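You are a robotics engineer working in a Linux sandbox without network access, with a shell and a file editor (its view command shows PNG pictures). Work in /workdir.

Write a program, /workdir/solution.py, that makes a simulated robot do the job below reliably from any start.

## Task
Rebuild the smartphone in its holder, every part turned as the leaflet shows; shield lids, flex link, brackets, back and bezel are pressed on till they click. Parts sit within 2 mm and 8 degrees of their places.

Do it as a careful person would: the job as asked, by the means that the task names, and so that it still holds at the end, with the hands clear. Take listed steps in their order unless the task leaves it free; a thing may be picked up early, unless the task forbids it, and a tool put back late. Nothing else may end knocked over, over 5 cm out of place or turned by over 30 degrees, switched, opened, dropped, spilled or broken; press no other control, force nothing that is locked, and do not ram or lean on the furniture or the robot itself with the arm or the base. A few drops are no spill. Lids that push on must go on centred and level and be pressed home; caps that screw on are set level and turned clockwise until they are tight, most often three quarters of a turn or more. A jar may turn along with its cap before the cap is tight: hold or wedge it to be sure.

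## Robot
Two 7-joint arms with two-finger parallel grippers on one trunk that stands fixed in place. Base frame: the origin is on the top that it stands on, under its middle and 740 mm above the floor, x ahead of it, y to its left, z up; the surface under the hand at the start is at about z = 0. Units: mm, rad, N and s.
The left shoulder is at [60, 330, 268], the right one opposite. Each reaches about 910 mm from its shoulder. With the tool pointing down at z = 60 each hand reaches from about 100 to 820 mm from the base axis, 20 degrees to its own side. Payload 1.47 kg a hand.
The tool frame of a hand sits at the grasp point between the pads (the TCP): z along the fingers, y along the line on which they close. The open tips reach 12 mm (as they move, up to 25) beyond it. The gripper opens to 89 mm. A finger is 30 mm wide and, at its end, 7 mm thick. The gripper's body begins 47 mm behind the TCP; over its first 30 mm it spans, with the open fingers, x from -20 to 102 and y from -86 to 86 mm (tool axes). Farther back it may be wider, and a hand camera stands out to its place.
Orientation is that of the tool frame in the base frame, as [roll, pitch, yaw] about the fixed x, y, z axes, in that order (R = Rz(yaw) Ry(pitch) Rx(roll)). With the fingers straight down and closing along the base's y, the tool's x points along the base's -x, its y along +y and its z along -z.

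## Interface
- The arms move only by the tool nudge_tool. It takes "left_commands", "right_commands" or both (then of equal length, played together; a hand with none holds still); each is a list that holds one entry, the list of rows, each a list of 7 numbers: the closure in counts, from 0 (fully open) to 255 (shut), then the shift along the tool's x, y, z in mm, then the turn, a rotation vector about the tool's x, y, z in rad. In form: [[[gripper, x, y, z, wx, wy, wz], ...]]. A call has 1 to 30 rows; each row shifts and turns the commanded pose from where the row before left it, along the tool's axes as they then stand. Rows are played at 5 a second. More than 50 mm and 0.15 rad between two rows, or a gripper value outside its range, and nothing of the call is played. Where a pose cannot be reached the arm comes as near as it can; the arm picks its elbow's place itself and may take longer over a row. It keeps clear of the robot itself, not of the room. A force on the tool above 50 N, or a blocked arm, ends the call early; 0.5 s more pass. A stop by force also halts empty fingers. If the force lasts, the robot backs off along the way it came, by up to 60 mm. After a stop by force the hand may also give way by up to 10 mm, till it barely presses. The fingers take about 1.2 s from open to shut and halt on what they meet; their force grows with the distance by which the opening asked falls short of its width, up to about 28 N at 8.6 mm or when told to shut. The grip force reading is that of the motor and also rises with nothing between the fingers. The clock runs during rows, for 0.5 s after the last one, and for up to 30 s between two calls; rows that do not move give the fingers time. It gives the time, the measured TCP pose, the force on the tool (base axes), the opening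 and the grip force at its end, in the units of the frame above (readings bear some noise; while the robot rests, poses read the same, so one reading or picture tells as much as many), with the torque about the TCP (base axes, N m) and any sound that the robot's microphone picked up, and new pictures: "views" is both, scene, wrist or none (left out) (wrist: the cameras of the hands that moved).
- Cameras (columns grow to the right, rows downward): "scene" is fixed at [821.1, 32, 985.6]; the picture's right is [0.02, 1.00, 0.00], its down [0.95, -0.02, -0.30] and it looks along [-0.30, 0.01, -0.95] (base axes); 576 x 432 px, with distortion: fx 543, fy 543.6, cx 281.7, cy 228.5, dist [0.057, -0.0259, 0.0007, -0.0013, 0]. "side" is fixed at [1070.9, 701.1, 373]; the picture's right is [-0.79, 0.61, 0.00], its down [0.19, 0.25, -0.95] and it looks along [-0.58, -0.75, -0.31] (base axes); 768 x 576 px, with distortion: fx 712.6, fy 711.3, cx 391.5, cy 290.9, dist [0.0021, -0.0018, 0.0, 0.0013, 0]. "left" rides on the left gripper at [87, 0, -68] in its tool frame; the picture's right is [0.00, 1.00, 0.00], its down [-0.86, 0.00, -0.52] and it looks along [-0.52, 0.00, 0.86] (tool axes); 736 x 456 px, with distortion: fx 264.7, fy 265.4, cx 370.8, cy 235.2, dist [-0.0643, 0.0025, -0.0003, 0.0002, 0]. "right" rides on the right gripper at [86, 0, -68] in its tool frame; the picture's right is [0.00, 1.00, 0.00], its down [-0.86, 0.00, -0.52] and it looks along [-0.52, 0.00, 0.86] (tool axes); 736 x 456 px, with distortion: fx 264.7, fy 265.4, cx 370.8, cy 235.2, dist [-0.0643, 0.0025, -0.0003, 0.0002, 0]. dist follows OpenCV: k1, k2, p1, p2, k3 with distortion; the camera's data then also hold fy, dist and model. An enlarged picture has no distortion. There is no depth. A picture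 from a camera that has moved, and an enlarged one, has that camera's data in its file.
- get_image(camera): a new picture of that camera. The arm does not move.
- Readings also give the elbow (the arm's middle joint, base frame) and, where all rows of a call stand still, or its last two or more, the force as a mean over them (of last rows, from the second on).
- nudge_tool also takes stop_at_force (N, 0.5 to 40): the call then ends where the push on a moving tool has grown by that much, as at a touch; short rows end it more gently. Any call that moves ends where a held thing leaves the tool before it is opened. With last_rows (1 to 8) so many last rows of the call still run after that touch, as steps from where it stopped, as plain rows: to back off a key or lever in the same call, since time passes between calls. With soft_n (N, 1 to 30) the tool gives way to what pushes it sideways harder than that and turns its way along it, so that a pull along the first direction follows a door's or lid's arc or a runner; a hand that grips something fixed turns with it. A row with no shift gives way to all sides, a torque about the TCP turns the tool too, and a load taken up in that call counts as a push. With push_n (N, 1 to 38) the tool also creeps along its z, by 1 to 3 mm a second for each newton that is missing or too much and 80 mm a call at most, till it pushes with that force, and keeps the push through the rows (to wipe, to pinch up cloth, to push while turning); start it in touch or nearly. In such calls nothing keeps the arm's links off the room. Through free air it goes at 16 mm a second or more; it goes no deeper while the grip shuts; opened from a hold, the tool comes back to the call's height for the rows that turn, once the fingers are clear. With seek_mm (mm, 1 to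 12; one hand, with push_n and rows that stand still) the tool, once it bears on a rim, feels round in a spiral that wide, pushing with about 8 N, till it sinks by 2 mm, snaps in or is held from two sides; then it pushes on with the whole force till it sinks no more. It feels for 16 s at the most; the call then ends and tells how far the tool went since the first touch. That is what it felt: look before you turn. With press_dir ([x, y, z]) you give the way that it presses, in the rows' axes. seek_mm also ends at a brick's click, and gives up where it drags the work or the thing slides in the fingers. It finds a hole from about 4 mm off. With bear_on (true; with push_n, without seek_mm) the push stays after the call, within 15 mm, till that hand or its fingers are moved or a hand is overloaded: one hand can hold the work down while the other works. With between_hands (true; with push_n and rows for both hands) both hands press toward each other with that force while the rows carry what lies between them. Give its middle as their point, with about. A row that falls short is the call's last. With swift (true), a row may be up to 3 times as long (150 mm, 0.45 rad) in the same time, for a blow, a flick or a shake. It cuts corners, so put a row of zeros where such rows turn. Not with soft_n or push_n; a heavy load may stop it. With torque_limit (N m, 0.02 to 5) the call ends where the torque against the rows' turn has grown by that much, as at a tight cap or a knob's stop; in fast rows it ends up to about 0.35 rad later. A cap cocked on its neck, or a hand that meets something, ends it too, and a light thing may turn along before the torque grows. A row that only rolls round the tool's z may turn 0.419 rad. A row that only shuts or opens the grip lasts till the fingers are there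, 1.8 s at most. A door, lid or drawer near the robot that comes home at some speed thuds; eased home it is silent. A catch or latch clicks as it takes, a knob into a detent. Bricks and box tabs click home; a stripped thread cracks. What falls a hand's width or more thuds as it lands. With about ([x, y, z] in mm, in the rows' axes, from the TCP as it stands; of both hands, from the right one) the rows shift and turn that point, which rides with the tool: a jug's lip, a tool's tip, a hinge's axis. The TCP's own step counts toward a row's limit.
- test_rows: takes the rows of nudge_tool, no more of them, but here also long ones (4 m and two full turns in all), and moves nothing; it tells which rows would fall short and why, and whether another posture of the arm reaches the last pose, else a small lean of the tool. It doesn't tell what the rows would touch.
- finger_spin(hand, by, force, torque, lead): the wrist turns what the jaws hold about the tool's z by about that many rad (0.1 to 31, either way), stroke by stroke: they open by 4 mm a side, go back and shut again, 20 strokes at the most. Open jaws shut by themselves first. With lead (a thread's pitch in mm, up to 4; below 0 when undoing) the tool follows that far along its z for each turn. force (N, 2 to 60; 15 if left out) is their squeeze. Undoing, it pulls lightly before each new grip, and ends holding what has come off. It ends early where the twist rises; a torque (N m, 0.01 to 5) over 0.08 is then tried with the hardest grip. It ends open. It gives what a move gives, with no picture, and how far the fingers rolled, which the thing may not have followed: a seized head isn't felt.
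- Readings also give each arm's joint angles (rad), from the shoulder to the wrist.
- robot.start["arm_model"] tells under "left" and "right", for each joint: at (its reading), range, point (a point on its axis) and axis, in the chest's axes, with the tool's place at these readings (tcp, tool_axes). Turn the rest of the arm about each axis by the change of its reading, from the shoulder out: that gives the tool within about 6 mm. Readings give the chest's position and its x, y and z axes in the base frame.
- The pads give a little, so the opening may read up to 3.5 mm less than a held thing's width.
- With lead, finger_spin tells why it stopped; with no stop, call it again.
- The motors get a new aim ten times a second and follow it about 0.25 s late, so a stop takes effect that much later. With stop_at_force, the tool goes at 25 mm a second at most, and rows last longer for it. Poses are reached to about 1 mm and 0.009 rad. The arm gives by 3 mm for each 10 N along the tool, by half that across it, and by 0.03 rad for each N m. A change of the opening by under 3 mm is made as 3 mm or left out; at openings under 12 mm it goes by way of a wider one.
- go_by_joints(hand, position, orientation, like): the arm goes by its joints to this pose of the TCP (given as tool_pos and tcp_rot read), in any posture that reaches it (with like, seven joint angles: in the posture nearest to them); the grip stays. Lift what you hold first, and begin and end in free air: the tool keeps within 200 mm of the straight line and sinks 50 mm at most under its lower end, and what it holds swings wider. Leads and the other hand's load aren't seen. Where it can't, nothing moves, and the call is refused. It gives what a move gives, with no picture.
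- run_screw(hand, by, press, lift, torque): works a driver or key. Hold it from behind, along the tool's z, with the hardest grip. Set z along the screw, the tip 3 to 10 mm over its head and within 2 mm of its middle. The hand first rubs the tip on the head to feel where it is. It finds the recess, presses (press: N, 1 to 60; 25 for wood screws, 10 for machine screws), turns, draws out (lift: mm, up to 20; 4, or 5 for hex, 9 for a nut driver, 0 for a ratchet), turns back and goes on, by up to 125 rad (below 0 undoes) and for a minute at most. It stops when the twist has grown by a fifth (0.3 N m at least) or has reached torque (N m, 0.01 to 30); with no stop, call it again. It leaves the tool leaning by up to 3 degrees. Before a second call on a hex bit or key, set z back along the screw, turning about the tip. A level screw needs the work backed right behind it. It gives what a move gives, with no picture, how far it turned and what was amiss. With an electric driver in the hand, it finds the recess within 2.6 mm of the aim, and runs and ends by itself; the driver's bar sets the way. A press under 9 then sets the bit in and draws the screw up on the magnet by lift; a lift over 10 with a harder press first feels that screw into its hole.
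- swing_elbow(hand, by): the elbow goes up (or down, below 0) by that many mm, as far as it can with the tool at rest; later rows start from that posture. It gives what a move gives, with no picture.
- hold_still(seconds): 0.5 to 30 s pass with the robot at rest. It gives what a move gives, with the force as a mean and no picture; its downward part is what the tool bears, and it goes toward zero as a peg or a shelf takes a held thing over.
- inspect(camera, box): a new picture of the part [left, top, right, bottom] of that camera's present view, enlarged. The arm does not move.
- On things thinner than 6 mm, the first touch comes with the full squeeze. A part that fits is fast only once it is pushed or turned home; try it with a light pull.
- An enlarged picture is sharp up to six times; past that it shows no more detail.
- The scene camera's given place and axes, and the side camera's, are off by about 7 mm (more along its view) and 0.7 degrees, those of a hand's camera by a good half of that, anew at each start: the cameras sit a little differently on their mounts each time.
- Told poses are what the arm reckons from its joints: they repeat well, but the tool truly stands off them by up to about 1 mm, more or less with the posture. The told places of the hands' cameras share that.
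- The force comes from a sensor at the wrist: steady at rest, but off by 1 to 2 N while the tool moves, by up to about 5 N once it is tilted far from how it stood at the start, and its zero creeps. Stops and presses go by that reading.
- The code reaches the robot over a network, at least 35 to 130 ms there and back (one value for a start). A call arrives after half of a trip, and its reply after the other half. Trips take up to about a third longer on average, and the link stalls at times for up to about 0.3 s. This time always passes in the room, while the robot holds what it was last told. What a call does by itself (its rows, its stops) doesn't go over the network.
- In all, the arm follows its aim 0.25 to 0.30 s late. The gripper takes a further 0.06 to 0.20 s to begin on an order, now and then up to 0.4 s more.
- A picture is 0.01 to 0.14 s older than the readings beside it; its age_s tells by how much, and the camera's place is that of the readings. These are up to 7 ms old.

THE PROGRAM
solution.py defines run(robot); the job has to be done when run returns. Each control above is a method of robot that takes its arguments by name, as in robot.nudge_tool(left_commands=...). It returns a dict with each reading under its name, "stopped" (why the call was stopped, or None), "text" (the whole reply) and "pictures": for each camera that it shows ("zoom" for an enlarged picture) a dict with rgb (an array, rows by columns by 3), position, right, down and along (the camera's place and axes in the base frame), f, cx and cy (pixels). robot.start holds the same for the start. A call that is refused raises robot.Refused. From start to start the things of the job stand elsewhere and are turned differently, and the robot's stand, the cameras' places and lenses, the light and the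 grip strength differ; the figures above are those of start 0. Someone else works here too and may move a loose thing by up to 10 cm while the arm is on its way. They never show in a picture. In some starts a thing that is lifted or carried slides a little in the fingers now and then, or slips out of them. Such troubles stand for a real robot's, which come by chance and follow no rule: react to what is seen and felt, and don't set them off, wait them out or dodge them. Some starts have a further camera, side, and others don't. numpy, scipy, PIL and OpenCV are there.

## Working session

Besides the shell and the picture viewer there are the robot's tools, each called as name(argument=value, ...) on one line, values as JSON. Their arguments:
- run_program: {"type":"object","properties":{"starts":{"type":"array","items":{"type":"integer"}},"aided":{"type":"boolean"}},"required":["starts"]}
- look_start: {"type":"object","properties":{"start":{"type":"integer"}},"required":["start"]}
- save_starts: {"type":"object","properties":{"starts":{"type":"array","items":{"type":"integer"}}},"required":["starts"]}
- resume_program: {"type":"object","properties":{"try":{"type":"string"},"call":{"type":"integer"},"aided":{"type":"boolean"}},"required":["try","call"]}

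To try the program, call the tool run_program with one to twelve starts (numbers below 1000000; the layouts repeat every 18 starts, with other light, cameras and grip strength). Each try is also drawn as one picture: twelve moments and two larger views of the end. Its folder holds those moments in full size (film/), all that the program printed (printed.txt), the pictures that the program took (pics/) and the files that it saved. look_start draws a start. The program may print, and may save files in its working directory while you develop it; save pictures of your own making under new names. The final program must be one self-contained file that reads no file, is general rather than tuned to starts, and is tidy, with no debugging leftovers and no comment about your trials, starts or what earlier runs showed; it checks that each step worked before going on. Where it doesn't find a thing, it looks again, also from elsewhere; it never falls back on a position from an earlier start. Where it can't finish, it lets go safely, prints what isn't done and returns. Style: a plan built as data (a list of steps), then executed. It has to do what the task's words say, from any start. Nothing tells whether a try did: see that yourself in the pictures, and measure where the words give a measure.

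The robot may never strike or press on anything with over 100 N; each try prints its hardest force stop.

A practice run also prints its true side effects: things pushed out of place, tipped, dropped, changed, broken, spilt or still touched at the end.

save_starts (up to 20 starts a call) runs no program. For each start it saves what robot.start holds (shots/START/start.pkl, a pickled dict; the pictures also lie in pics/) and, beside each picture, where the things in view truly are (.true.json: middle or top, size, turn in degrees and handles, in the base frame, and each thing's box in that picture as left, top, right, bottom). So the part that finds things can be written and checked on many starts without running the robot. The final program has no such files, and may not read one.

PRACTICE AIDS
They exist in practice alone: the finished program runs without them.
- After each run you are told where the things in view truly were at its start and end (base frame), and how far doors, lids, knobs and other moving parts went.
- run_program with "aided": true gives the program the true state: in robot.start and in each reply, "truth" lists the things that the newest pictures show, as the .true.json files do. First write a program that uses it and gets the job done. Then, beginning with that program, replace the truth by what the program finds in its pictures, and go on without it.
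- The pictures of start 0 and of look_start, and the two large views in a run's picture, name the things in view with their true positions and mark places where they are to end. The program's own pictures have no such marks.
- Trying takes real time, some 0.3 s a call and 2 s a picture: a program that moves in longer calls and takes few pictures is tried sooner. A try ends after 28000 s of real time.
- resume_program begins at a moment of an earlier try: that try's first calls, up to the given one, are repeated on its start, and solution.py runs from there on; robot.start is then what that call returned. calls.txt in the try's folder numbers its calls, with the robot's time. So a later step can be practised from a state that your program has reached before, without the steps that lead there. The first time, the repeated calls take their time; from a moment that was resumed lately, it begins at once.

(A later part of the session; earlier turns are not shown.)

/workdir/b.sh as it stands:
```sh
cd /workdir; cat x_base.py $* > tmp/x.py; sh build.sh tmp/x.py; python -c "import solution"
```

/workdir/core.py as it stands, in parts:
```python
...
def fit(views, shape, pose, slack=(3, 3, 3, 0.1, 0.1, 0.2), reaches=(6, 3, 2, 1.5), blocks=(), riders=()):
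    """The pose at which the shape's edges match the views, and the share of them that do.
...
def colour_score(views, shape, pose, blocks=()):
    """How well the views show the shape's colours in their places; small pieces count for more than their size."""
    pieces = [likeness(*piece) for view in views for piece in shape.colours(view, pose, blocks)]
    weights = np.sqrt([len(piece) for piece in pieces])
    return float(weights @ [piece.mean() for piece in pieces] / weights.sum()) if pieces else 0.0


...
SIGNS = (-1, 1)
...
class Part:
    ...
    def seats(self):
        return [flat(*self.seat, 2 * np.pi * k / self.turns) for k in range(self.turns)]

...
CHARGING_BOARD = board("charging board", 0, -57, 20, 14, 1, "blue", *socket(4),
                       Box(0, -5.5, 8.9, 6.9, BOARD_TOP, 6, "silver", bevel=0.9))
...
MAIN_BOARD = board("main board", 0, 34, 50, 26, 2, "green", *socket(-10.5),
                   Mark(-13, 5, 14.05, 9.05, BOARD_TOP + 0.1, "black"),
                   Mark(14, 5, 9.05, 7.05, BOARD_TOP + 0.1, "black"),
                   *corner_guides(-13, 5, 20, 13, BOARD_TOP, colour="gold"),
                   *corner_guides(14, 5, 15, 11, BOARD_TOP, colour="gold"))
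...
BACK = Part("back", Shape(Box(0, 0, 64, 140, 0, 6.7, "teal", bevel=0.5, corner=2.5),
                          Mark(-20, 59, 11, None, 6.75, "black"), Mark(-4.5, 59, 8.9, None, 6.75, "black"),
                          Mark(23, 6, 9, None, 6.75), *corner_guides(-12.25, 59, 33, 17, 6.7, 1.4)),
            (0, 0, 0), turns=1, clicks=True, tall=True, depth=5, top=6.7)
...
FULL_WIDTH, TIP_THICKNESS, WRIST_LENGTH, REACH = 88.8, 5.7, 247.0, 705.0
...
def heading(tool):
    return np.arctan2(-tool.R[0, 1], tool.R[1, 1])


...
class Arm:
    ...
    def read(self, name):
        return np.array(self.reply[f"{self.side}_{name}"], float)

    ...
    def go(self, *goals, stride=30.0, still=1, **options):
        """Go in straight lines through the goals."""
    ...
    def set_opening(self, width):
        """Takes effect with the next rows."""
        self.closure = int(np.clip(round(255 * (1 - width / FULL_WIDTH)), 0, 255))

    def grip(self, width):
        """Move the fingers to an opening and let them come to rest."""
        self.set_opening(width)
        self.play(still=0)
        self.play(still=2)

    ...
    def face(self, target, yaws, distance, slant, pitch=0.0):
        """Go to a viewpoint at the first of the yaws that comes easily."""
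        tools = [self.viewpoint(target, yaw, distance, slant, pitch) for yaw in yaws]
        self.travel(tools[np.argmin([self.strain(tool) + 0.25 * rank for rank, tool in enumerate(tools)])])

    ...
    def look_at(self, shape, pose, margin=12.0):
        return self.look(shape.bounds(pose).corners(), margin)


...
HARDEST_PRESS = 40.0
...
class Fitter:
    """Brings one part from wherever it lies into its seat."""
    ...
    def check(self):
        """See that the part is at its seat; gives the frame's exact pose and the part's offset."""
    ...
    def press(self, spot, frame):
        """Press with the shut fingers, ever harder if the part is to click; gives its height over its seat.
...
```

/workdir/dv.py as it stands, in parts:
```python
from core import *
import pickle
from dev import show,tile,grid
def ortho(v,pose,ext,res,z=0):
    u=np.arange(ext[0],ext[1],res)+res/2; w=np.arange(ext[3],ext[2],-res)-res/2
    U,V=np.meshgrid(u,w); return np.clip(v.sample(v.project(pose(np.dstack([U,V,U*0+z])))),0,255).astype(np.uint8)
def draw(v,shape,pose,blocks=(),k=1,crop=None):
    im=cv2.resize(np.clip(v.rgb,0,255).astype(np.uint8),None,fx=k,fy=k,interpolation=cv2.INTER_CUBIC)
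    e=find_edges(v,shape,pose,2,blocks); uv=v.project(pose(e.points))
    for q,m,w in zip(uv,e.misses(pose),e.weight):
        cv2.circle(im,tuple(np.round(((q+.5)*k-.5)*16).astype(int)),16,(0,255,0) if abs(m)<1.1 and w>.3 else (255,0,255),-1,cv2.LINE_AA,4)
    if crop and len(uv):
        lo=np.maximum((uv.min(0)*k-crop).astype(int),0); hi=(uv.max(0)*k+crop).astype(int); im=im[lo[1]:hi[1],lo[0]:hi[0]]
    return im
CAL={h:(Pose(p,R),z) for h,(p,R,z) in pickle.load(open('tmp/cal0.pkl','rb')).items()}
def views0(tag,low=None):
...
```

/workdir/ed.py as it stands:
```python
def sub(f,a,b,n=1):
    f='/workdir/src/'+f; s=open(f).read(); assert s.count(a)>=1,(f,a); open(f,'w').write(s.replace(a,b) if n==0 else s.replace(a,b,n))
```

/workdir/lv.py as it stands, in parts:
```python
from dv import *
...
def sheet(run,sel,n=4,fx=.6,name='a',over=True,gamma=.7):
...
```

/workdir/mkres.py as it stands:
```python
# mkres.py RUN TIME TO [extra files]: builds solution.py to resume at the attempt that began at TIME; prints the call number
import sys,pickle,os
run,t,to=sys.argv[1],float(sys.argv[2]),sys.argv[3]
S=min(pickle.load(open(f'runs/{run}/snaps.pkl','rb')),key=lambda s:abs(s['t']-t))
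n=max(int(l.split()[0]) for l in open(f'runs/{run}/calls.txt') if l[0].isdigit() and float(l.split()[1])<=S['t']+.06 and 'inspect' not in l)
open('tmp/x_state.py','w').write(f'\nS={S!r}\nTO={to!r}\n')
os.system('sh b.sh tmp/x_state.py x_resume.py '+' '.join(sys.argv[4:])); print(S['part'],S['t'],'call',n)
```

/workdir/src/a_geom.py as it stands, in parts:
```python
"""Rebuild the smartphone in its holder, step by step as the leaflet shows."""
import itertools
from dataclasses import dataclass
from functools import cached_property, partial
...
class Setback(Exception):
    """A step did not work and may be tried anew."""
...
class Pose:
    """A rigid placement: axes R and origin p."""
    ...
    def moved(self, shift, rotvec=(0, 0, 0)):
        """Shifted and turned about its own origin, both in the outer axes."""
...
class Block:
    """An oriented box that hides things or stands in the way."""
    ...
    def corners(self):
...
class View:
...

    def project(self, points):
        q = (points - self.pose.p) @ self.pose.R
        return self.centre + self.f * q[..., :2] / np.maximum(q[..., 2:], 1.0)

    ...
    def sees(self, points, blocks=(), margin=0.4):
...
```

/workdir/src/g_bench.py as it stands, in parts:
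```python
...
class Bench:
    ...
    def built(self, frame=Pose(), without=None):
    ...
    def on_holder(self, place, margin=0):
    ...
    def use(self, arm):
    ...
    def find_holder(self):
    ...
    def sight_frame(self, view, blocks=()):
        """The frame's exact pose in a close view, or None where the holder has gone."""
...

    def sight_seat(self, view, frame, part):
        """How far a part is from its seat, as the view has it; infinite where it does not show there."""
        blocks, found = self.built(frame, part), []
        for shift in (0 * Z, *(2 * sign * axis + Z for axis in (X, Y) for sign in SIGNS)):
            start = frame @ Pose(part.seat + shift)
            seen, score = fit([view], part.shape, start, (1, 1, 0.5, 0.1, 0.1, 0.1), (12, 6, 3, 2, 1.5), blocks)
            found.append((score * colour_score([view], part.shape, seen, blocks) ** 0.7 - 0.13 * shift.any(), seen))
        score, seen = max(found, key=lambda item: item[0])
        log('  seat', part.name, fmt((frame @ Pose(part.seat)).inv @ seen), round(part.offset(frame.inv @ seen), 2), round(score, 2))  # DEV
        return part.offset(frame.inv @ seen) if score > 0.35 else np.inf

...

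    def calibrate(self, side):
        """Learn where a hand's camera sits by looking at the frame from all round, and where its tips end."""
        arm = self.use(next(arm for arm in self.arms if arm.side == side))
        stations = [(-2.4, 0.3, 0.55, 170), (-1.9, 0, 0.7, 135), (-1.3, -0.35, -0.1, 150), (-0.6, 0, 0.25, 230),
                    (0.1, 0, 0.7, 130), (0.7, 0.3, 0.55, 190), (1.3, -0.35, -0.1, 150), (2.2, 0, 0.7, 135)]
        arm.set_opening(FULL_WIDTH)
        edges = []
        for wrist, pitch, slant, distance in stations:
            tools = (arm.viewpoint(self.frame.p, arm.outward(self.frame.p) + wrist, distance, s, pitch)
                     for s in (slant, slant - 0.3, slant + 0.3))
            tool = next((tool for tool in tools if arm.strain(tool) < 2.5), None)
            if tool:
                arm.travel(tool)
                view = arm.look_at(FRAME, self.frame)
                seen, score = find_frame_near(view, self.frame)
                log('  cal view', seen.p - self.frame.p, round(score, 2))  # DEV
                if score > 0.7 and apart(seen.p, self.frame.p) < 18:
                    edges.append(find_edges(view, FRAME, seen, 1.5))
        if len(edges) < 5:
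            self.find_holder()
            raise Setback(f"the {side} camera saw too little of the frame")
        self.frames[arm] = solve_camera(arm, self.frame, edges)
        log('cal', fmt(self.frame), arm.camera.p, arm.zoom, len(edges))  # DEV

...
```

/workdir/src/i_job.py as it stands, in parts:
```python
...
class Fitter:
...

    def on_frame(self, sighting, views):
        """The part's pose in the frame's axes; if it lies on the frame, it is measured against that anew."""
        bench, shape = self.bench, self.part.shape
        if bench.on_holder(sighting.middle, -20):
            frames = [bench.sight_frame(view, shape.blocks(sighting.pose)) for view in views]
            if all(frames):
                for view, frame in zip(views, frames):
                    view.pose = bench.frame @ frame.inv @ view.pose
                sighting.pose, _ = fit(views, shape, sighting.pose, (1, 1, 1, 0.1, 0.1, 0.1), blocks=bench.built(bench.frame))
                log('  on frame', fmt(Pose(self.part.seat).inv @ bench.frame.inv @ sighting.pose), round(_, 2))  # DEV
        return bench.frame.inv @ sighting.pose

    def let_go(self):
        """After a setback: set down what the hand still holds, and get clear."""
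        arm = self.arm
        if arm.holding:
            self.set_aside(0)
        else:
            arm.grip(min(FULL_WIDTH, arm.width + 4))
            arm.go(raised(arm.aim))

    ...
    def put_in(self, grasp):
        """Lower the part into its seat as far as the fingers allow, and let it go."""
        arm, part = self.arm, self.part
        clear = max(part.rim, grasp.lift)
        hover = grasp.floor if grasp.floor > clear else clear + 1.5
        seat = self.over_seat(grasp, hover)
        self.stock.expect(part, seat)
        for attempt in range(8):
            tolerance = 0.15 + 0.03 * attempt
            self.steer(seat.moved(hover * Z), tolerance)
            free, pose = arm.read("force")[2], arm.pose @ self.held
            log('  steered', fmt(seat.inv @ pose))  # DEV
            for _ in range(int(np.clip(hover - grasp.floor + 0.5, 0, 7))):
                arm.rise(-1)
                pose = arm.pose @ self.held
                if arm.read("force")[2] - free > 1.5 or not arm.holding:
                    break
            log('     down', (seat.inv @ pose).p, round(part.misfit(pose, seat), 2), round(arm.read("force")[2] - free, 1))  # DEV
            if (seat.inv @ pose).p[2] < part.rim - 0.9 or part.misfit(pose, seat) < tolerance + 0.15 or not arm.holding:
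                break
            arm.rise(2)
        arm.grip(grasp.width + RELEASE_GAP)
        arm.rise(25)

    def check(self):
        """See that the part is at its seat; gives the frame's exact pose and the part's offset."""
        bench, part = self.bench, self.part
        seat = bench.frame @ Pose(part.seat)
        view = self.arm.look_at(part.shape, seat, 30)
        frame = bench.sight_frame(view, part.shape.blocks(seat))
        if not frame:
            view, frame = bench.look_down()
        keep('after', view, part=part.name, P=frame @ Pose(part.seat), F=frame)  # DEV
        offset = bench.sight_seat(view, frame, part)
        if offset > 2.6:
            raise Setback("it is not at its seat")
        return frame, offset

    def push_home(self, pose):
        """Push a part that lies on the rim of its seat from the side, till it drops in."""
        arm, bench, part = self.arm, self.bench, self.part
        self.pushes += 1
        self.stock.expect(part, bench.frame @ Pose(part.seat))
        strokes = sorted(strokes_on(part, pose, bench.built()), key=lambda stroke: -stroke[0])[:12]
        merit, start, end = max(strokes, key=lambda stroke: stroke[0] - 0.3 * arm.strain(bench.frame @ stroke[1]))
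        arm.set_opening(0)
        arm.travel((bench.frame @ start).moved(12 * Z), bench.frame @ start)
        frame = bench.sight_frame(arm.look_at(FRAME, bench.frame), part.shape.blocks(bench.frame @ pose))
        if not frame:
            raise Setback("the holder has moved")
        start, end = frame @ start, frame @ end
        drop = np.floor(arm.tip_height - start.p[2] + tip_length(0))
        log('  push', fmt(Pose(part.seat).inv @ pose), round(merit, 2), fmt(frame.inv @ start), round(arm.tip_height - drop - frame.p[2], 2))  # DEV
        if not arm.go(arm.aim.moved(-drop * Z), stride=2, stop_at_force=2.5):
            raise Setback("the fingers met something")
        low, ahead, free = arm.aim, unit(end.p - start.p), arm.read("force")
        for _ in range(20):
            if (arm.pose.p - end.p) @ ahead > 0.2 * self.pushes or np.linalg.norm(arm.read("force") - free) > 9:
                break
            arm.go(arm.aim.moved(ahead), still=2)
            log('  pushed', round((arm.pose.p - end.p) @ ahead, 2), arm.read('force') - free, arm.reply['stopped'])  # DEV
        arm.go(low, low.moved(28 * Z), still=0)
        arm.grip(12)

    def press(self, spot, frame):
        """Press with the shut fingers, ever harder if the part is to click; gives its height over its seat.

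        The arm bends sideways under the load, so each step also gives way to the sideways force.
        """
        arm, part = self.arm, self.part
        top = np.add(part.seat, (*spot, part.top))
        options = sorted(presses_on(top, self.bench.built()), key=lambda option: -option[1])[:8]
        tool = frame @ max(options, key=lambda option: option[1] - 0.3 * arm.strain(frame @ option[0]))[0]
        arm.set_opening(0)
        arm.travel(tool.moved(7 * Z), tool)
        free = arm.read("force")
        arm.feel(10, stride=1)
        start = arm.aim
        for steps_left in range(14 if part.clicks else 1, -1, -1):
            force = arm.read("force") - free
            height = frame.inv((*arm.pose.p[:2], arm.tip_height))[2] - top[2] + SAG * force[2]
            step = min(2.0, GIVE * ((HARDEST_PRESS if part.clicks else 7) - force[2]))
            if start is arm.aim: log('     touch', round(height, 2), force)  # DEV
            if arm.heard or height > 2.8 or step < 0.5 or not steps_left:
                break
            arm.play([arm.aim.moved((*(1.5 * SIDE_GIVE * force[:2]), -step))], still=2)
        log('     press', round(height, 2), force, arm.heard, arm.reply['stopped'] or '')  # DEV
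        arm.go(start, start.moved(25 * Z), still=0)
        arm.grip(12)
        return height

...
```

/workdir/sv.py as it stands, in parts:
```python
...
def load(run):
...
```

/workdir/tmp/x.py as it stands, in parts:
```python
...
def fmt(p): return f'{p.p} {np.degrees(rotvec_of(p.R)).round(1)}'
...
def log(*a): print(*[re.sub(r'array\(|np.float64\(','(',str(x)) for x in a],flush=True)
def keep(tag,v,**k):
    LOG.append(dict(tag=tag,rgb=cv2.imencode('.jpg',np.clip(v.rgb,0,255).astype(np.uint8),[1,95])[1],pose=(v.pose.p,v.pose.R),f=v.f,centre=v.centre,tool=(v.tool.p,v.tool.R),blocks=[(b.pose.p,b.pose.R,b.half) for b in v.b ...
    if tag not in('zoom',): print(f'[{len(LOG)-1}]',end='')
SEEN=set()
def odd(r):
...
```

resume_program(try="029_start19", call=806)

```text
start 19: the program ran to its end; ended at 1201 s after 106 calls; force stops 0; side effects: none; picture: runs/034_start19/film.png
truly, at the start (base frame, mm): clamped phone frame middle [485.0, 0.0, 18.0], turned 90.0 degrees; main camera middle [628.0, -169.0, 7.0], turned -64.0 degrees; wide camera middle [644.0, 85.0, 7.0], turned 28.0 degrees; front camera middle [615.0, -264.0, 7.0], turned -157.0 degrees; earpiece middle [443.0, -205.0, 9.0], turned -171.0 degrees; ringer module middle [633.0, 8.0, 7.0], turned 166.0 degrees; headphone jack middle [659.0, -50.0, 7.0], turned 116.0 degrees; vibration unit middle [582.0, 211.0, 7.0], turned -32.0 degrees; antenna module middle [679.0, -222.0, 4.0], turned -34.0 degrees; fingerprint sensor middle [622.0, -346.0, 7.0], turned 163.0 degrees; green main board middle [530.0, -170.0, 15.0], turned 90.0 degrees; blue charging board middle [546.0, 140.0, 16.0], turned 90.0 degrees; smartphone battery middle [565.0, -270.0, 16.0], turned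 90.0 degrees; large shield lid middle [610.0, -130.0, 15.0], turned 90.0 degrees; small shield lid middle [610.0, -190.0, 15.0], turned 90.0 degrees; main flex link middle [480.0, 210.0, 14.0], turned 90.0 degrees
truly, at the end (base frame, mm): clamped phone frame middle [485.0, 0.0, 18.0], turned 90.0 degrees; main camera middle [426.0, -20.0, 31.0], turned -180.0 degrees; wide camera middle [426.0, -5.0, 31.0], turned 90.0 degrees; front camera middle [426.0, 8.0, 31.0], turned -89.0 degrees; earpiece middle [426.0, 21.0, 31.0], turned -91.0 degrees; ringer module middle [542.0, -20.0, 31.0], turned -90.0 degrees; headphone jack middle [542.0, 19.0, 31.0], turned 89.0 degrees; vibration unit middle [520.0, 23.0, 31.0], turned 90.0 degrees; antenna module middle [499.0, 23.0, 31.0], turned 90.0 degrees; fingerprint sensor middle [479.0, 23.0, 31.0], turned -89.0 degrees; green main board middle [451.0, 0.0, 30.0], turned 90.0 degrees; blue charging board middle [542.0, 0.0, 31.0], turned 90.0 degrees; smartphone battery middle [500.0, -6.0, 31.0], turned 90.0 degrees; large shield lid middle [610.0, -130.0, 15.0], turned 90.0 degrees; small shield lid middle [610.0, -190.0, 15.0], turned 90.0 degrees; main flex link middle [480.0, 210.0, 14.0], turned 90.0 degrees
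.2 -4.9  1.7] None
  pushed -1.41 [-1.2 -5.9  1.8] None
  pushed -1.01 [-2.9 -6.9  2.5] None
  pushed 0.69 [-0.8 -5.4  0.7] None
   frame [0.05 0.2  0.06] 0.09 0.85
[2]  seat battery [0.66 0.71 0.25] [-0.8  2.  -0.3] 0.89 0.93
     touch 0.88 [0.2 0.4 1.7]
     press 0.94 [-1.2 -0.5  4.2] False 
   frame [ 0.13 -0.25  0.09] 0.04 0.83
[3]  seat battery [0.31 0.32 0.35] [-1.  -0.1 -0. ] 0.57 0.96
SETBACK it did not go home
== battery 1115.5
[4][5]  close battery [500.01  -6.34  30.86] [('battery', ([500.5 ,  -5.91,  30.92]), 0, (0.79))]
   frame [-0.09  0.23  0.07] -0.03 0.96
   frame [0.43 0.06 0.01] 0.06 0.91
  on frame [ 0.32 -0.28  0.6 ] [-0.1  0.   0. ] 0.9
   frame [-0.01  0.04 -0.01] 0.0 0.92
[6]  seat battery [0.25 0.62 0.05] [-3.2  2.1  1.4] 1.62 0.93
     touch 1.05 [-0.7 -0.5  2.4]
     press 1.08 [0.4 0.4 3.6] False 
   frame [-0.22 -0.01  0.07] -0.02 0.84
[7]  seat battery [0.32 0.35 0.36] [-0.9 -0.1 -0.1] 0.57 0.97
SETBACK it did not go home
== battery 1138.7
[8][9]  close battery [500.5   -5.91  30.92] [('battery', ([500.59,  -5.61,  31.83]), 0, (0.92))]
   frame [-0.1   0.05  0.05] -0.01 0.96
   frame [-0.29 -0.17  0.03] -0.02 0.88
  on frame [ 0.3  -0.28  0.57] [-0.2 -0.   0.1] 0.97
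   frame [0.03 0.03 0.03] 0.0 0.89
[10]  seat battery [0.25 0.59 0.04] [-3.2  2.   1.5] 1.62 0.92
     touch 0.83 [-0.6 -0.3  2.6]
     press 0.85 [0.4 0.5 3.4] False 
   frame [-0.05  0.24  0.07] -0.03 0.86
[11]  seat battery [0.32 0.33 0.33] [-0.9 -0.2 -0. ] 0.57 0.98
SETBACK it did not go home
== battery 1162.5
[12][13]  close battery [500.59  -5.61  31.83] [('battery', ([500.76,  -5.73,  31.5 ]), 0, (0.91))]
   frame [ 0.53 -0.21 -0.03] 0.0 0.96
   frame [-0.13 -0.03 -0.  ] 0.03 0.91
  on frame [ 0.31 -0.26  0.53] [-0.1 -0.   0. ] 0.9
   frame [-0.11  0.03  0.02] -0.04 0.94
  push [ 0.31 -0.26  0.53] [-0.1 -0.   0. ] 1.08 [-34.7  -15.    24.53] [-127.3  127.3   -0. ] 0.97
  pushed -0.54 [ 0.3 -0.2  0. ] None
  pushed -0.63 [ 0.1 -0.1  0.1] None
  pushed 0.17 [ 0.3 -2.7  0.7] None
  pushed 0.27 [-0.2 -3.6  0.9] None
  pushed 0.57 [-0.8 -5.3  1.6] None
   frame [ 0.13 -0.08  0.06] 0.0 0.84
[14]  seat battery [0.53 0.48 0.17] [-0.8 -0.4 -0.3] 0.7 0.94
     touch 1.01 [-0.5  0.1  2.7]
     press 1.03 [0.3 0.9 3.5] False 
   frame [0.   0.01 0.1 ] 0.05 0.83
[15]  seat battery [0.32 0.33 0.36] [-0.9 -0.1 -0.1] 0.59 0.96
SETBACK it did not go home
STEP SETBACK it did not go home
Could not fit the battery: it did not go home.
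Not done: fit the battery
real 156 cpu 6
```

```bash
cd /workdir; python -c "
from lv import *
A=pickle.load(open('runs/029_start20/log.pkl','rb'))
print([(i,z['tag'],z.get('part')) for i,z in enumerate(A) if 138<=i<=152])
sheet('runs/029_start20',lambda i,z:i in(140,148,149,150),n=2,fx=1,over=False)
"; grep -n -A22 "== battery" runs/029_start20/printed.txt | cut -c1-180; grep -h -A14 -i "battery" runs/022_start0/printed.txt | cut -c1-160 | head -40
```

```text
[(138, 'seat', 'main board'), (139, 'after', 'main board'), (140, 'review', None), (141, 'close', 'battery'), (142, 'close', 'battery'), (143, 'clutter', 'battery'), (144, 'refit', 'battery'), (145, 'refit', 'battery'), (146, 'held', 'battery'), (147, 'held', 'battery'), (148, 'seat', 'battery'), (149, 'after', 'battery'), (150, 'review', None), (151, 'close', 'small shield lid'), (152, 'close', 'small shield lid')]
259:== battery 764.4
260-[141][142]  close battery [ 564.88 -170.78   14.66] [('battery', ([ 564.97, -170.57,   15.53]), 0, (0.91))]
261- choose right cost 5.85 5.5 w 42 tool [ 0.    0.   25.12] [ 127.3 -127.3   -0. ] seat True lift 3.5 4.7 pitch 0.0
262-[143][144]  refit [-0.57  0.37 -0.  ] 0.98
263-  touch True 0.32 [-0.2 -0.2  2.4]
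264-  depth error 0.96
265-[145]  refit [ 0.76 -0.25 -0.  ] 0.96
266-  shut 42.0 17.9 [ 0.7 -0.3  0.2]
267-[146]  held [-0.08  0.07  0.  ] [-0.15  0.36  0.1 ] 0.88 42.0
268-[147]  held [ 0.3  -0.14 -0.  ] [ 0.15 -0.11  0.13] 0.89 42.0
269-   frame [-0.16  0.47  0.09] -0.1 0.88
270-[148]  steered [-0.1  -0.08  4.28] [ 0.3 -0.6  0.1]
271-     down [-0.1  -0.08  4.28] 0.13 0.0
272-   frame [-0.14 -0.06  0.09] 0.02 0.88
273-[149]  seat battery [-0.13  0.45  0.35] [0.3 1.  0.1] 0.9 0.94
274-   frame [ 0.59 -0.27  0.09] -0.07 0.93
275-[150]  seat earpiece [ 0.04 -0.18 -0.03] [0.2 1.3 0.8] 0.27 0.86
276-  seat front camera [ 0.02 -0.16  0.04] [ 1.  -0.8  0.4] 0.19 0.96
277-  seat wide camera [ 0.05 -0.38 -0.09] [-4.1 -2.6 -2.4] 0.79 0.94
278-  seat main camera [ 0.13  0.04 -0.06] [-0.4 -2.9  0.2] 0.46 0.84
279-  seat charging board [ 0.15 -0.07  0.12] [-0.1 -0.6 -0.1] 0.23 0.79
280-  seat headphone jack [ 0.01 -0.17  0.05] [-0.3 -0.6 -0.3] 0.19 0.94
281-  seat ringer [-0.03  0.1   0.13] [-0.5  0.4  0.2] 0.24 0.94
== battery right w 42 tool [ 0.    0.   25.42] [ 127.28 -127.28   -0.  ] lift 3.2
 rest [ 564.51 -219.96   13.55] [ 0.17  0.23 90.17] 0.94
 touch [-8.59  0.41] [-1.7  0.1  1.8]
 open [ 0.11 -0.08 -0.  ] 0.93 depth 3.28
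 shut 41.9 17.8 [-0.4  0.4 -0.7] [0. 0. 0.]
 held [-0.03  0.12 -0.  ] [-0.17 -0.11 -0.1 ] 0.92 41.9 18.3
 over: slip [ 0.32 -0.17 -0.  ] 0.87
   frame [-0.08  0.17  0.02] 0.84
  steered 4 [-0.09  0.03  3.98] [-0.    0.15 -0.2 ]
     [-0.06 -0.27  3.78] 1.9 
  steered 0 [-0.09  0.03  4.38] [-0.    0.15 -0.2 ]
     [-0.01 -0.28  3.58] 0.1 
     [ 0.12 -0.63  3.78] 2.2 
  steered 0 [-0.1  -0.07  4.28] [-0.    0.15 -0.2 ]
     [-0.09  0.03  4.28] 0.0 
```

View /workdir/tmp/a.png

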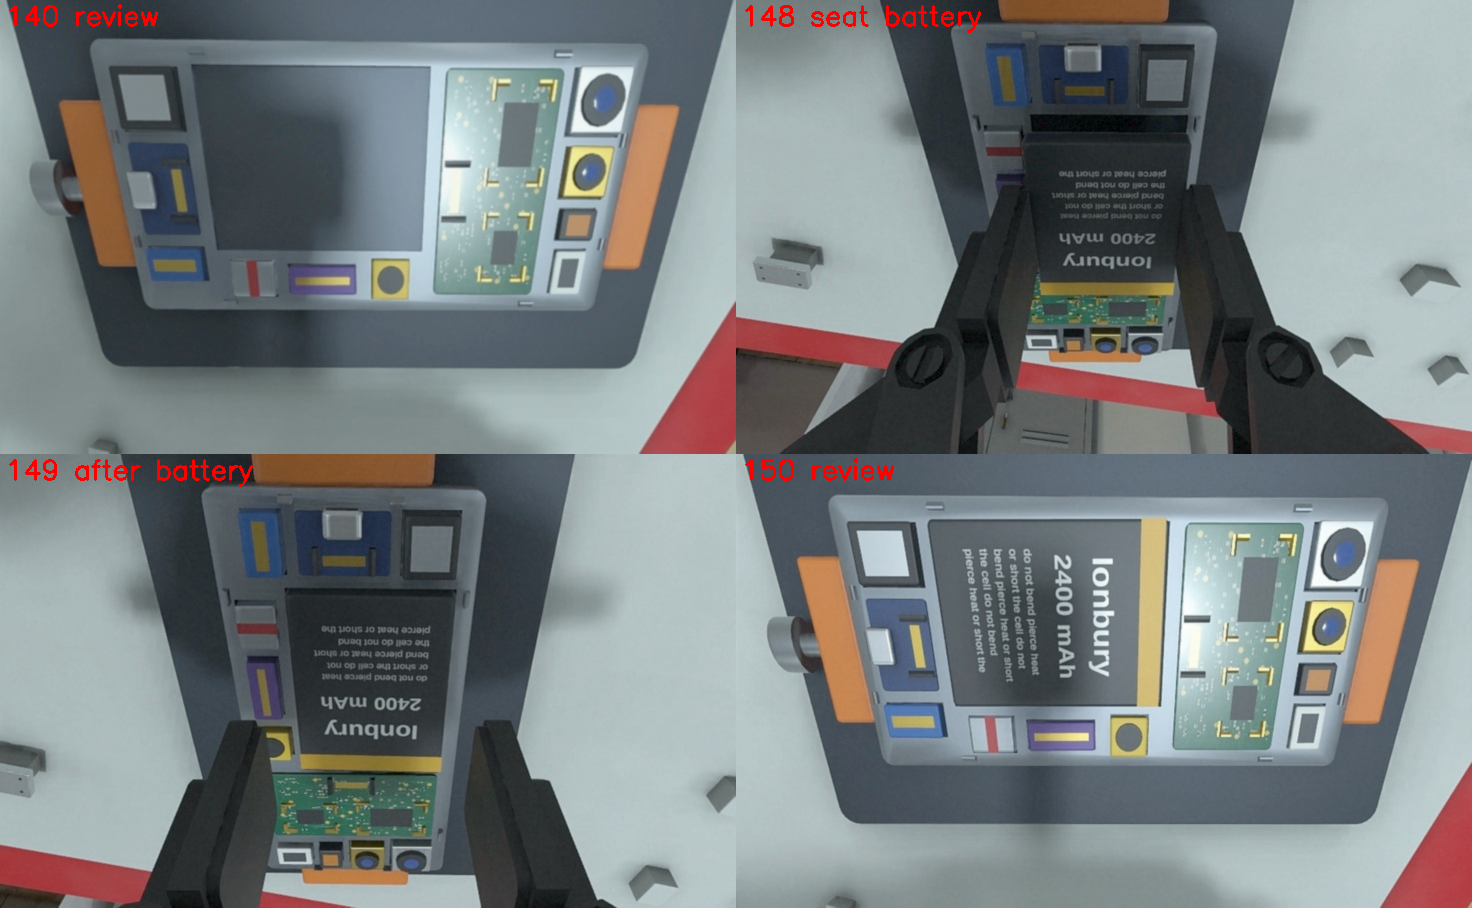

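```bash
cd /workdir; grep -h -A30 "== battery" runs/022_start0/printed.txt | cut -c1-160 | tail -16; cat > tmp/x_hard.py <<'E'
ATTEMPTS=1
def settle(self):
    frame,offset=self.check()
    self.part.clicks=True
    global HARDEST_PRESS; HARDEST_PRESS=25
    self.press((0,0),frame); self.press((0,0),frame)
    self.part.clicks=False
    self.press((0,20),frame); self.press((0,-15),frame)
    sub=self.part
    for p in (MAIN_BOARD,CHARGING_BOARD):
        self.part=p; log(p.name); self.press((0,0),frame)
    self.part=sub
    self.check()
Fitter.settle=settle
E
python mkres.py 034_start19 1115.5 battery tmp/x_hard.py
```

```text
     [-0.06 -0.32  3.68] 1.1 
     [ 0.05 -0.53  3.48] 4.1 
  steered 2 [ 0.05 -0.08  4.18] [-0.    0.03 -0.31]
     [ 0.05 -0.18  3.68] 1.6 
   frame [-0.17 -0.09 -0.  ] 0.83
 after [-0.33  0.22  0.2 ] [-1.54  0.12 -0.23] 0.95
    press 0.61 5.3 False 
   frame [-0.21  0.05  0.02] 0.81
 after [-0.28 -0.02  0.05] [-0.63 -0.05 -0.09] 1.0
== small shield lid right w 15 tool [-0.   -1.5  25.14] [ 127.28 -127.28   -0.  ] lift 1.9
 rest [ 609.74 -140.01   14.3 ] [ 0.08  0.   90.19] 0.75
 touch [-9.34 -0.34] [-0.9  0.7  1.6]
 open [ 0.07 -0.29 -0.  ] 0.99 depth 2.89
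 shut 14.7 17.7 [-0.4  1.  -0.8] [ 0.   0.  -0.1]
 held [-0.21  0.13 -0.01] [ 0.7  -0.57 -0.27] 1.0 14.7 18.2
 over: slip [ 0.02 -0.06 -0.  ] 0.97
battery 1115.5 call 842
```

resume_program(try="034_start19", call=842)

```text
start 19: the program ran to its end; ended at 1216 s after 78 calls; force stops 0; side effects: none; picture: runs/035_start19/film.png
truly, at the start (base frame, mm): clamped phone frame middle [485.0, 0.0, 18.0], turned 90.0 degrees; main camera middle [628.0, -169.0, 7.0], turned -64.0 degrees; wide camera middle [644.0, 85.0, 7.0], turned 28.0 degrees; front camera middle [615.0, -264.0, 7.0], turned -157.0 degrees; earpiece middle [443.0, -205.0, 9.0], turned -171.0 degrees; ringer module middle [633.0, 8.0, 7.0], turned 166.0 degrees; headphone jack middle [659.0, -50.0, 7.0], turned 116.0 degrees; vibration unit middle [582.0, 211.0, 7.0], turned -32.0 degrees; antenna module middle [679.0, -222.0, 4.0], turned -34.0 degrees; fingerprint sensor middle [622.0, -346.0, 7.0], turned 163.0 degrees; green main board middle [530.0, -170.0, 15.0], turned 90.0 degrees; blue charging board middle [546.0, 140.0, 16.0], turned 90.0 degrees; smartphone battery middle [565.0, -270.0, 16.0], turned 90.0 degrees; large shield lid middle [610.0, -130.0, 15.0], turned 90.0 degrees; small shield lid middle [610.0, -190.0, 15.0], turned 90.0 degrees; main flex link middle [480.0, 210.0, 14.0], turned 90.0 degrees
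truly, at the end (base frame, mm): clamped phone frame middle [485.0, 0.0, 18.0], turned 90.0 degrees; main camera middle [426.0, -20.0, 31.0], turned -180.0 degrees; wide camera middle [426.0, -5.0, 31.0], turned 90.0 degrees; front camera middle [426.0, 8.0, 31.0], turned -89.0 degrees; earpiece middle [426.0, 21.0, 31.0], turned -91.0 degrees; ringer module middle [543.0, -20.0, 31.0], turned -90.0 degrees; headphone jack middle [543.0, 19.0, 31.0], turned 89.0 degrees; vibration unit middle [520.0, 23.0, 31.0], turned 90.0 degrees; antenna module middle [500.0, 23.0, 31.0], turned 90.0 degrees; fingerprint sensor middle [479.0, 23.0, 31.0], turned -89.0 degrees; green main board middle [451.0, 0.0, 30.0], turned 90.0 degrees; blue charging board middle [543.0, 0.0, 31.0], turned 90.0 degrees; smartphone battery middle [501.0, -6.0, 31.0], turned 90.0 degrees; large shield lid middle [610.0, -130.0, 15.0], turned 90.0 degrees; small shield lid middle [610.0, -190.0, 15.0], turned 90.0 degrees; main flex link middle [480.0, 210.0, 14.0], turned 90.0 degrees
== battery 1115.5
      TEXT 1116.8 hardest press of base, trunk or arm so far: 57 N
      TEXT 1116.8 stops so far: 2
[0][1]  close battery [500.01  -6.34  30.86] [('battery', ([500.66,  -5.72,  31.79]), 0, (0.89))]
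   frame [0.09 0.28 0.01] -0.01 0.96
   frame [-0.3  -0.17  0.01] 0.03 0.9
  on frame [ 0.3  -0.27  0.57] [-0.1  0.   0. ] 0.9
   frame [-0.02 -0.02  0.  ] 0.0 0.9
[2]  seat battery [0.24 0.58 0.05] [-3.2  2.   1.4] 1.58 0.92
     touch 0.85 [ 0.  -0.2  2.6]
     press 0.89 [-1.9 -1.1 24.1] False 
     touch 0.54 [-1.1 -1.3  2.1]
     press 0.91 [-1.9 -0.8 24.8] False 
     touch 0.43 [-0.8 -1.   2.4]
     press 0.46 [0.2 0.1 3.5] False 
     touch 0.36 [0.4 0.1 2.4]
     press 0.38 [1.  0.9 3.5] False 
main board
     touch -0.77 [0.5 0.6 2.8]
     press -0.82 [-0.6 -0.4  5.1] False 
charging board
     touch 0.27 [-0.6 -0.3  2.4]
     press 0.3 [-0.4  0.2  3.6] False 
   frame [ 0.43  0.2  -0.01] 0.08 0.86
[3]  seat battery [0.18 0.06 0.02] [-0.7  0.4  0.4] 0.41 0.93
The phone is rebuilt.
real 141 cpu 2
```

```bash
cd /workdir; cat > e1.py <<'E'
from ed import sub
def cut(f,a,b,new):
    s=open('src/'+f).read(); i=s.index(a); j=s.index(b,i) if b else len(s); open('src/'+f,'w').write(s[:i]+new+s[j:])
sub('a_geom.py','''    def project(self, points):
''','''    def relative_to(self, pose):
        """The same view in the axes of a pose."""
        view = copy.copy(self)
        view.pose, view.blocks = pose.inv @ self.pose, [Block(pose.inv @ b.pose, b.half) for b in self.blocks]
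        return view

    def project(self, points):
''')
sub('a_geom.py','import itertools\n','import copy\nimport itertools\n')
cut('g_bench.py','    def sight_seat','    def calibrate','''    def tied(self, view, blocks=()):
        """The view in the frame's axes, or None where the holder has gone."""
        frame = self.sight_frame(view, blocks)
        return frame and view.relative_to(frame)

    def examine(self, part=None):
        """Views of a part's seat, or of the whole frame, from aslant and from straight above (frame axes)."""
        arm = self.use(self.arm)
        shape, seat = (part or BACK).shape, Pose((part or BACK).seat)
        arm.set_opening(FULL_WIDTH)
        for _ in range(2):
            place, views = self.frame @ seat, []
            yaws = heading(arm.aim) + np.array([0, 1, -1, 2]) * np.pi / 2 if part else place.yaw + np.array([0, np.pi])
            for slant in (0.55, 0):
                arm.face(place(shape.middle), yaws, 140 + shape.radius / 3, slant)
                views.append(self.tied(arm.look_at(shape, place, 35 - shape.radius / 4), shape.blocks(place) if part else ()))
                if views[-1]: keep('after' if part else 'review', views[-1], part=(part or BACK).name, P=seat)  # DEV
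            if all(views):
                return views
            self.find_holder()
        raise Setback("the holder keeps moving")

    def sight_seat(self, views, part):
        """How far a part is from its seat, as the views have it; infinite where it does not show there."""
        blocks, found = self.built(without=part), []
        for shift in (0 * Z, *(2 * sign * axis + Z for axis in (X, Y) for sign in SIGNS)):
            seen, score = fit(views, part.shape, Pose(part.seat + shift), (1, 1, 1, 0.1, 0.1, 0.1), (9, 5, 3, 2, 1.5), blocks)
            found.append((score * colour_score(views, part.shape, seen, blocks) ** 0.7 - 0.08 * shift.any(), seen))
        score, seen = max(found, key=lambda item: item[0])
        log('  seat', part.name, fmt(Pose(part.seat).inv @ seen), round(part.offset(seen), 2), round(score, 2))  # DEV
        return part.offset(seen) if score > 0.35 else np.inf

    def displaced(self):
        """The parts that lie loose and uncovered in the frame and have left their seats."""
        views = self.examine()
        loose = [part for part in self.seated if not part.clicks and views[-1].sees(
            part.corners() + part.seat + part.shape.size[2] * Z, self.built(without=part)).mean() > 0.6]
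        return [part for part in loose if self.sight_seat(views, part) > 1.15]

''')
cut('i_job.py','    def on_frame','    def let_go','''    def on_frame(self, sighting, views):
        """The part's pose in the frame's axes; if it lies on the frame, it is measured against that anew."""
        bench, shape = self.bench, self.part.shape
        if bench.on_holder(sighting.middle, -20):
            views = [bench.tied(view, shape.blocks(sighting.pose)) for view in views]
            if all(views):
                pose, _ = fit(views, shape, bench.frame.inv @ sighting.pose, (1, 1, 1, 0.1, 0.1, 0.1), blocks=bench.built())
                sighting.pose = bench.frame @ pose
                log('  on frame', fmt(Pose(self.part.seat).inv @ pose), round(_, 2))  # DEV
        return bench.frame.inv @ sighting.pose

''')
cut('i_job.py','    def check','    def push_home','''    def check(self):
        """See that the part is at its seat; gives how far off it is."""
        offset = self.bench.sight_seat(self.bench.examine(self.part), self.part)
        if offset > 2.6:
            raise Setback("it is not at its seat")
        return offset

''')
cut('i_job.py','    def settle',None,'''    def settle(self):
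        """Make sure that the part is home: by its click if it has one, else by sight."""
        offset = self.check()
        if self.part.clicks:
            heights = [self.press(spot) for spot in self.part.spots if not self.arm.heard]
            home = self.arm.heard or (self.doubts and max(heights) < 0.35)
        else:
            if 1.0 < offset < 1.9:
                self.press((0, 0))
                offset = self.check()
            home = offset < 1.0 + 0.3 * self.doubts
        if not home:
            raise Setback("it did not go home")
''')
sub('i_job.py','def press(self, spot, frame):','def press(self, spot):')
sub('i_job.py','''        arm, part = self.arm, self.part
        top = np.add''','''        arm, part, frame = self.arm, self.part, self.bench.frame
        top = np.add''')
sub('i_job.py','''        arm.go(start, start.moved(25 * Z), still=0)
        arm.grip(12)
''','''        arm.go(start, start.moved(25 * Z), still=0)
''')
sub('i_job.py','''        arm.go(low, low.moved(28 * Z), still=0)
        arm.grip(12)
''','''        arm.go(low, low.moved(28 * Z), still=0)
''')
E
python e1.py; cat >> ed.py <<'E'
def cut(f,a,b,new):
    f='/workdir/src/'+f; s=open(f).read(); i=s.index(a); j=s.index(b,i) if b else len(s); open(f,'w').write(s[:i]+new+s[j:])
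E
grep -n "look_down\|sight_seat\|\.check(" src/*.py; python mkres.py 029_start19 1074 "large shield lid"
```

```text
src/g_bench.py:144:    def sight_seat(self, views, part):
src/g_bench.py:159:        return [part for part in loose if self.sight_seat(views, part) > 1.15]
src/i_job.py:297:        offset = self.bench.sight_seat(self.bench.examine(self.part), self.part)
src/i_job.py:355:        offset = self.check()
src/i_job.py:362:                offset = self.check()
battery 1074.0 call 806
```

resume_program(try="029_start19", call=806)

```text
start 19: the program ran to its end; ended at 1579 s after 383 calls; force stops 0; side effects: none; picture: runs/036_start19/film.png
truly, at the start (base frame, mm): clamped phone frame middle [485.0, 0.0, 18.0], turned 90.0 degrees; main camera middle [628.0, -169.0, 7.0], turned -64.0 degrees; wide camera middle [644.0, 85.0, 7.0], turned 28.0 degrees; front camera middle [615.0, -264.0, 7.0], turned -157.0 degrees; earpiece middle [443.0, -205.0, 9.0], turned -171.0 degrees; ringer module middle [633.0, 8.0, 7.0], turned 166.0 degrees; headphone jack middle [659.0, -50.0, 7.0], turned 116.0 degrees; vibration unit middle [582.0, 211.0, 7.0], turned -32.0 degrees; antenna module middle [679.0, -222.0, 4.0], turned -34.0 degrees; fingerprint sensor middle [622.0, -346.0, 7.0], turned 163.0 degrees; green main board middle [530.0, -170.0, 15.0], turned 90.0 degrees; blue charging board middle [546.0, 140.0, 16.0], turned 90.0 degrees; smartphone battery middle [565.0, -270.0, 16.0], turned 90.0 degrees; large shield lid middle [610.0, -130.0, 15.0], turned 90.0 degrees; small shield lid middle [610.0, -190.0, 15.0], turned 90.0 degrees; main flex link middle [480.0, 210.0, 14.0], turned 90.0 degrees
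truly, at the end (base frame, mm): clamped phone frame middle [485.0, 0.0, 18.0], turned 90.0 degrees; main camera middle [426.0, -20.0, 31.0], turned -180.0 degrees; wide camera middle [426.0, -5.0, 31.0], turned 90.0 degrees; front camera middle [426.0, 8.0, 31.0], turned -89.0 degrees; earpiece middle [426.0, 21.0, 31.0], turned -91.0 degrees; ringer module middle [542.0, -20.0, 31.0], turned -90.0 degrees; headphone jack middle [542.0, 19.0, 31.0], turned 89.0 degrees; vibration unit middle [520.0, 23.0, 31.0], turned 90.0 degrees; antenna module middle [500.0, 23.0, 31.0], turned 90.0 degrees; fingerprint sensor middle [479.0, 23.0, 31.0], turned -89.0 degrees; green main board middle [451.0, 0.0, 30.0], turned 90.0 degrees; blue charging board middle [542.0, 0.0, 31.0], turned 90.0 degrees; smartphone battery middle [500.0, -6.0, 31.0], turned 90.0 degrees; large shield lid middle [446.0, -13.0, 33.0], turned 90.0 degrees; small shield lid middle [446.0, 14.0, 33.0], turned 90.0 degrees; main flex link middle [480.0, 210.0, 14.0], turned 90.0 degrees
se small shield lid [705.68 -75.03  14.83] [('small shi', ([717.46, -86.46,  -1.71]), 0, (0.14))]
[73]  close small shield lid [705.68 -75.03  14.83] [('small shi', ([711.06, -69.16,  11.15]), 92, (0.19))]
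[74][75]  close small shield lid [709.66  30.12  14.79] [('small shi', ([715.61,  36.82,  -2.18]), 0, (0.28))]
[76]  close small shield lid [709.66  30.12  14.79] [('small shi', ([715.75,  42.22,  -0.15]), 167, (0.27))]
[77]survey -110 15 [('small shi', ([ 610., -190.]), 0.92), ('large shi', ([ 611., -130.]), 0.9), ('black bra', ([421.,   4.]), 0.52)]
[82][83]  close small shield lid [ 610.13 -190.18   14.89] [('small shi', ([ 610.  , -190.39,   14.52]), 0, (0.83))]
 choose right cost 2.26 2.26 w 15 tool [-0.   -4.5  24.84] [ 127.3 -127.3   -0. ] seat True lift 2.2 -inf pitch 0.0
[84][85]  refit [-0.27  0.05  0.  ] 1.0
  touch True 0.61 [-0.9  0.1  2.5]
  depth error -0.1
[86]  refit [ 0.26 -0.01 -0.  ] 1.0
  shut 14.8 16.5 [ 0.1  0.5 -0.3]
[87]  held [-0.07  0.25 -0.  ] [-0.27 -0.15 -0.07] 1.0 14.8
[88]  held [ 0.03 -0.02 -0.  ] [-0.08 -0.37  0.01] 0.94 14.8
   frame [-0.92  0.72  0.09] -0.25 0.91
[89]  steered [0.71 0.4  4.02] [ 0.4  0.7 -0.3]
     down [0.64 0.09 1.22] 0.67 2.1
   frame [0.4 0.  0.1] 0.04 0.81
[90]   frame [-0.1  -0.04 -0.01] -0.17 0.83
[91]  seat small shield lid [-0.02  0.29  1.76] [ 0.8  0.5 -0.1] 1.24 0.91
     touch 1.45 [ 0.  -0.4  2.8]
      TEXT 1500.0 heard: snap
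     press 0.52 [-1.3 -1.4  9.7] True 
== large shield lid 1501.0
[92][93]  close large shield lid [ 610.88 -130.34   12.4 ] [('large shi', ([ 610.11, -130.18,   15.09]), 0, (0.73))]
 choose right cost 2.31 2.31 w 20 tool [-0.   -6.   24.85] [ 127.3 -127.3   -0. ] seat True lift 2.2 -inf pitch 0.0
[94][95]  refit [ 0.04 -0.17 -0.  ] 0.9
  touch True 0.13 [-1.1  0.   2.3]
  depth error -0.3
[96]  refit [ 0.07  0.05 -0.  ] 1.0
  shut 20.0 18.3 [-0.2  0.2 -0.5]
[97]  held [-0.02  0.26 -0.  ] [ 0.14 -0.14 -0.04] 1.0 20.0
[98]  held [ 0.06 -0.03 -0.  ] [-0.09 -0.13  0.08] 1.0 20.0
   frame [-0.04  0.2   0.1 ] 0.13 0.79
[99]  steered [0.21 0.14 3.38] [-0.5  1.3 -0. ]
     down [0.31 0.04 1.58] 0.31 2.5
  steered [0.08 0.15 3.53] [ 0.2 -0.5 -0. ]
     down [0.18 0.04 1.33] 0.19 2.8
   frame [-0.04  0.15  0.11] 0.15 0.82
[100]   frame [-0.04 -0.31  0.01] -0.18 0.85
[101]  seat large shield lid [0.33 0.17 1.85] [-0.4  0.1  0.1] 1.24 0.85
     touch 1.45 [ 0.3 -0.1  2.7]
      TEXT 1572.6 heard: snap
     press 0.27 [-2.9 -2.  19.6] True 
The phone is rebuilt.
real 717 cpu 87
```

```bash
cd /workdir; head -75 runs/036_start19/printed.txt | cut -c1-210
```

```text
== battery 1074.0
      TEXT 1075.3 hardest press of base, trunk or arm so far: 57 N
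      TEXT 1075.3 stops so far: 2
[0][1]  close battery [499.6  -6.6  33. ] [('battery', ([500.3 ,  -8.54,  31.97]), 0, (0.75))]
   frame [ 0.02 -0.26  0.07] -0.05 0.96
   frame [ 0.2  -0.15  0.  ] 0.05 0.91
  on frame [-2.35 -0.15  1.18] [-0.3  3.   1.2] 0.95
   frame [-0.17  0.37 -0.01] -0.01 0.95
  push [-2.35 -0.15  1.18] [-0.3  3.   1.2] 5.16 [-37.4  -15.    25.81] [ 127.3 -127.3    0. ] 2.49
  pushed -3.34 [0.3 0.3 0.1] None
  pushed -3.44 [0.5 0.  0.1] None
  pushed -2.14 [ 0.1 -0.9  2.5] None
  pushed -1.84 [-0.8 -2.8  3.5] None
  pushed -1.74 [-0.9 -3.8  5. ] None
  pushed 0.66 [-0.5 -1.5  4.1] None
   frame [ 0.12 -0.17  0.15] 0.08 0.84
[2]   frame [-0.01  0.14  0.  ] -0.01 0.97
[3]  seat battery [-2.04 -0.13  1.28] [-0.1  3.   1. ] 2.62 0.86
SETBACK it is not at its seat
== battery 1102.4
[4][5]  close battery [500.34  -6.42  30.86] [('battery', ([500.34,  -8.21,  32.4 ]), 0, (0.78))]
   frame [-0.15 -0.13  0.03] -0.06 0.95
   frame [-0.12 -0.24  0.03] 0.03 0.89
  on frame [-2.08 -0.15  1.18] [-0.2  3.1  1.1] 0.97
   frame [ 0.25  0.26 -0.02] -0.03 0.95
  push [-2.08 -0.15  1.18] [-0.2  3.1  1.1] 5.14 [-37.06 -15.    25.83] [ 127.3 -127.3    0. ] 2.5
  pushed -3.7 [ 0.2 -0.1  0.1] None
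  pushed -2.9 [-0.2  0.1  0.1] None
  pushed -1.6 [-0.4 -1.4  2.8] None
  pushed -1.6 [-0.6 -2.1  4.6] None
  pushed -1.2 [-1.1 -4.1  5.3] None
  pushed 0.9 [-0.8 -2.3  5.4] None
   frame [-0.01  0.26  0.15] 0.07 0.84
[6]   frame [-0.07 -0.17  0.03] -0.05 0.98
[7]  seat battery [-1.78 -0.17  1.19] [-0.1  2.9  1.1] 2.39 0.87
SETBACK it did not go home
== battery 1129.5
[8][9]  close battery [500.02  -6.44  30.86] [('battery', ([500.38,  -7.85,  32.65]), 0, (0.81))]
   frame [-0.13  0.05 -0.01] 0.01 0.96
   frame [-0.07 -0.31  0.05] 0.03 0.89
  on frame [-1.83 -0.19  1.11] [-0.1  3.3  1.2] 0.96
   frame [0.33 0.51 0.02] -0.09 0.95
  push [-1.83 -0.19  1.11] [-0.1  3.3  1.2] 5.12 [-36.84 -15.    25.84] [-127.3  127.3   -0. ] 1.76
  pushed -2.62 [-0.2 -0.2 -0.2] None
  pushed -2.72 [-0.1 -0.2 -0.5] None
  pushed -2.32 [ 0.  -2.7  0.2] None
  pushed -2.12 [-0.7 -3.6  0.8] None
  pushed -1.42 [-1.1 -4.7  0.9] None
  pushed 0.18 [-0.7 -3.5  0.5] None
  pushed 0.38 [ 0.  -4.8 -0.5] None
  pushed 0.58 [-2.1 -6.7  1.5] None
  pushed 0.68 [-0.3 -7.1  0.2] None
   frame [-0.07  0.01  0.12] 0.08 0.85
[10]   frame [-0.03 -0.25  0.02] -0.04 0.98
[11]  seat battery [ 0.28 -0.25  1.08] [0.4 3.  0. ] 1.56 0.96
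     touch 0.84 [ 1.  -1.3  2.3]
     press 1.1 [-0.5 -1.8  4.9] False 
   frame [-0.17  0.07  0.14] 0.09 0.85
[12]   frame [0.3  0.29 0.06] -0.08 0.98
[13]  seat battery [ 0.31 -0.26  0.69] [ 0.   0.1 -0. ] 0.49 0.96
   frame [-0.25 -0.07  0.18] 0.06 0.84
[14]   frame [-0.05  0.12  0.1 ] 0.05 0.93
[15]  seat earpiece [ 0.06 -0.01  0.21] [ 0.3 -0.4 -0.9] 0.18 0.87
  seat front camera [-0.06  0.12  0.15] [ 1.  -0.7  0.8] 0.18 0.89
  seat wide camera [ 0.21  0.09 -0.56] [ 0.7 -2.3 -0. ] 0.57 0.85
  seat main camera [ 0.03  0.26 -0.2 ] [ 1.7 -0.9 -0.3] 0.33 0.92
  seat charging board [0.05 0.34 0.53] [ 0.3 -0.  -0.1] 0.37 0.78
  seat headphone jack [ 0.23 -0.15 -0.08] [-0.4 -1.5 -0.8] 0.35 0.96
  seat ringer [-0.07 -0.15 -0.02] [-0.4 -0.  -0. ] 0.15 0.96
  seat vibration unit [-0.45  0.42  0.35] [ 5.2 -3.1  1.1] 0.78 0.84
  seat antenna [-0.11  0.16  0.34] [ 0.2 -1.9  0.3] 0.33 0.99
  seat fingerprint sensor [ 0.13 -0.41  0.63] [-1.6  0.3 -0.1] 0.53 0.95
  seat main board [0.07 0.07 0.41] [-0.2  0.2  0.1] 0.35 0.89
  seat battery [ 0.31 -0.3   0.92] [ 1.2 -0.1 -0. ] 1.03 0.87
== small shield lid 1178.7
```

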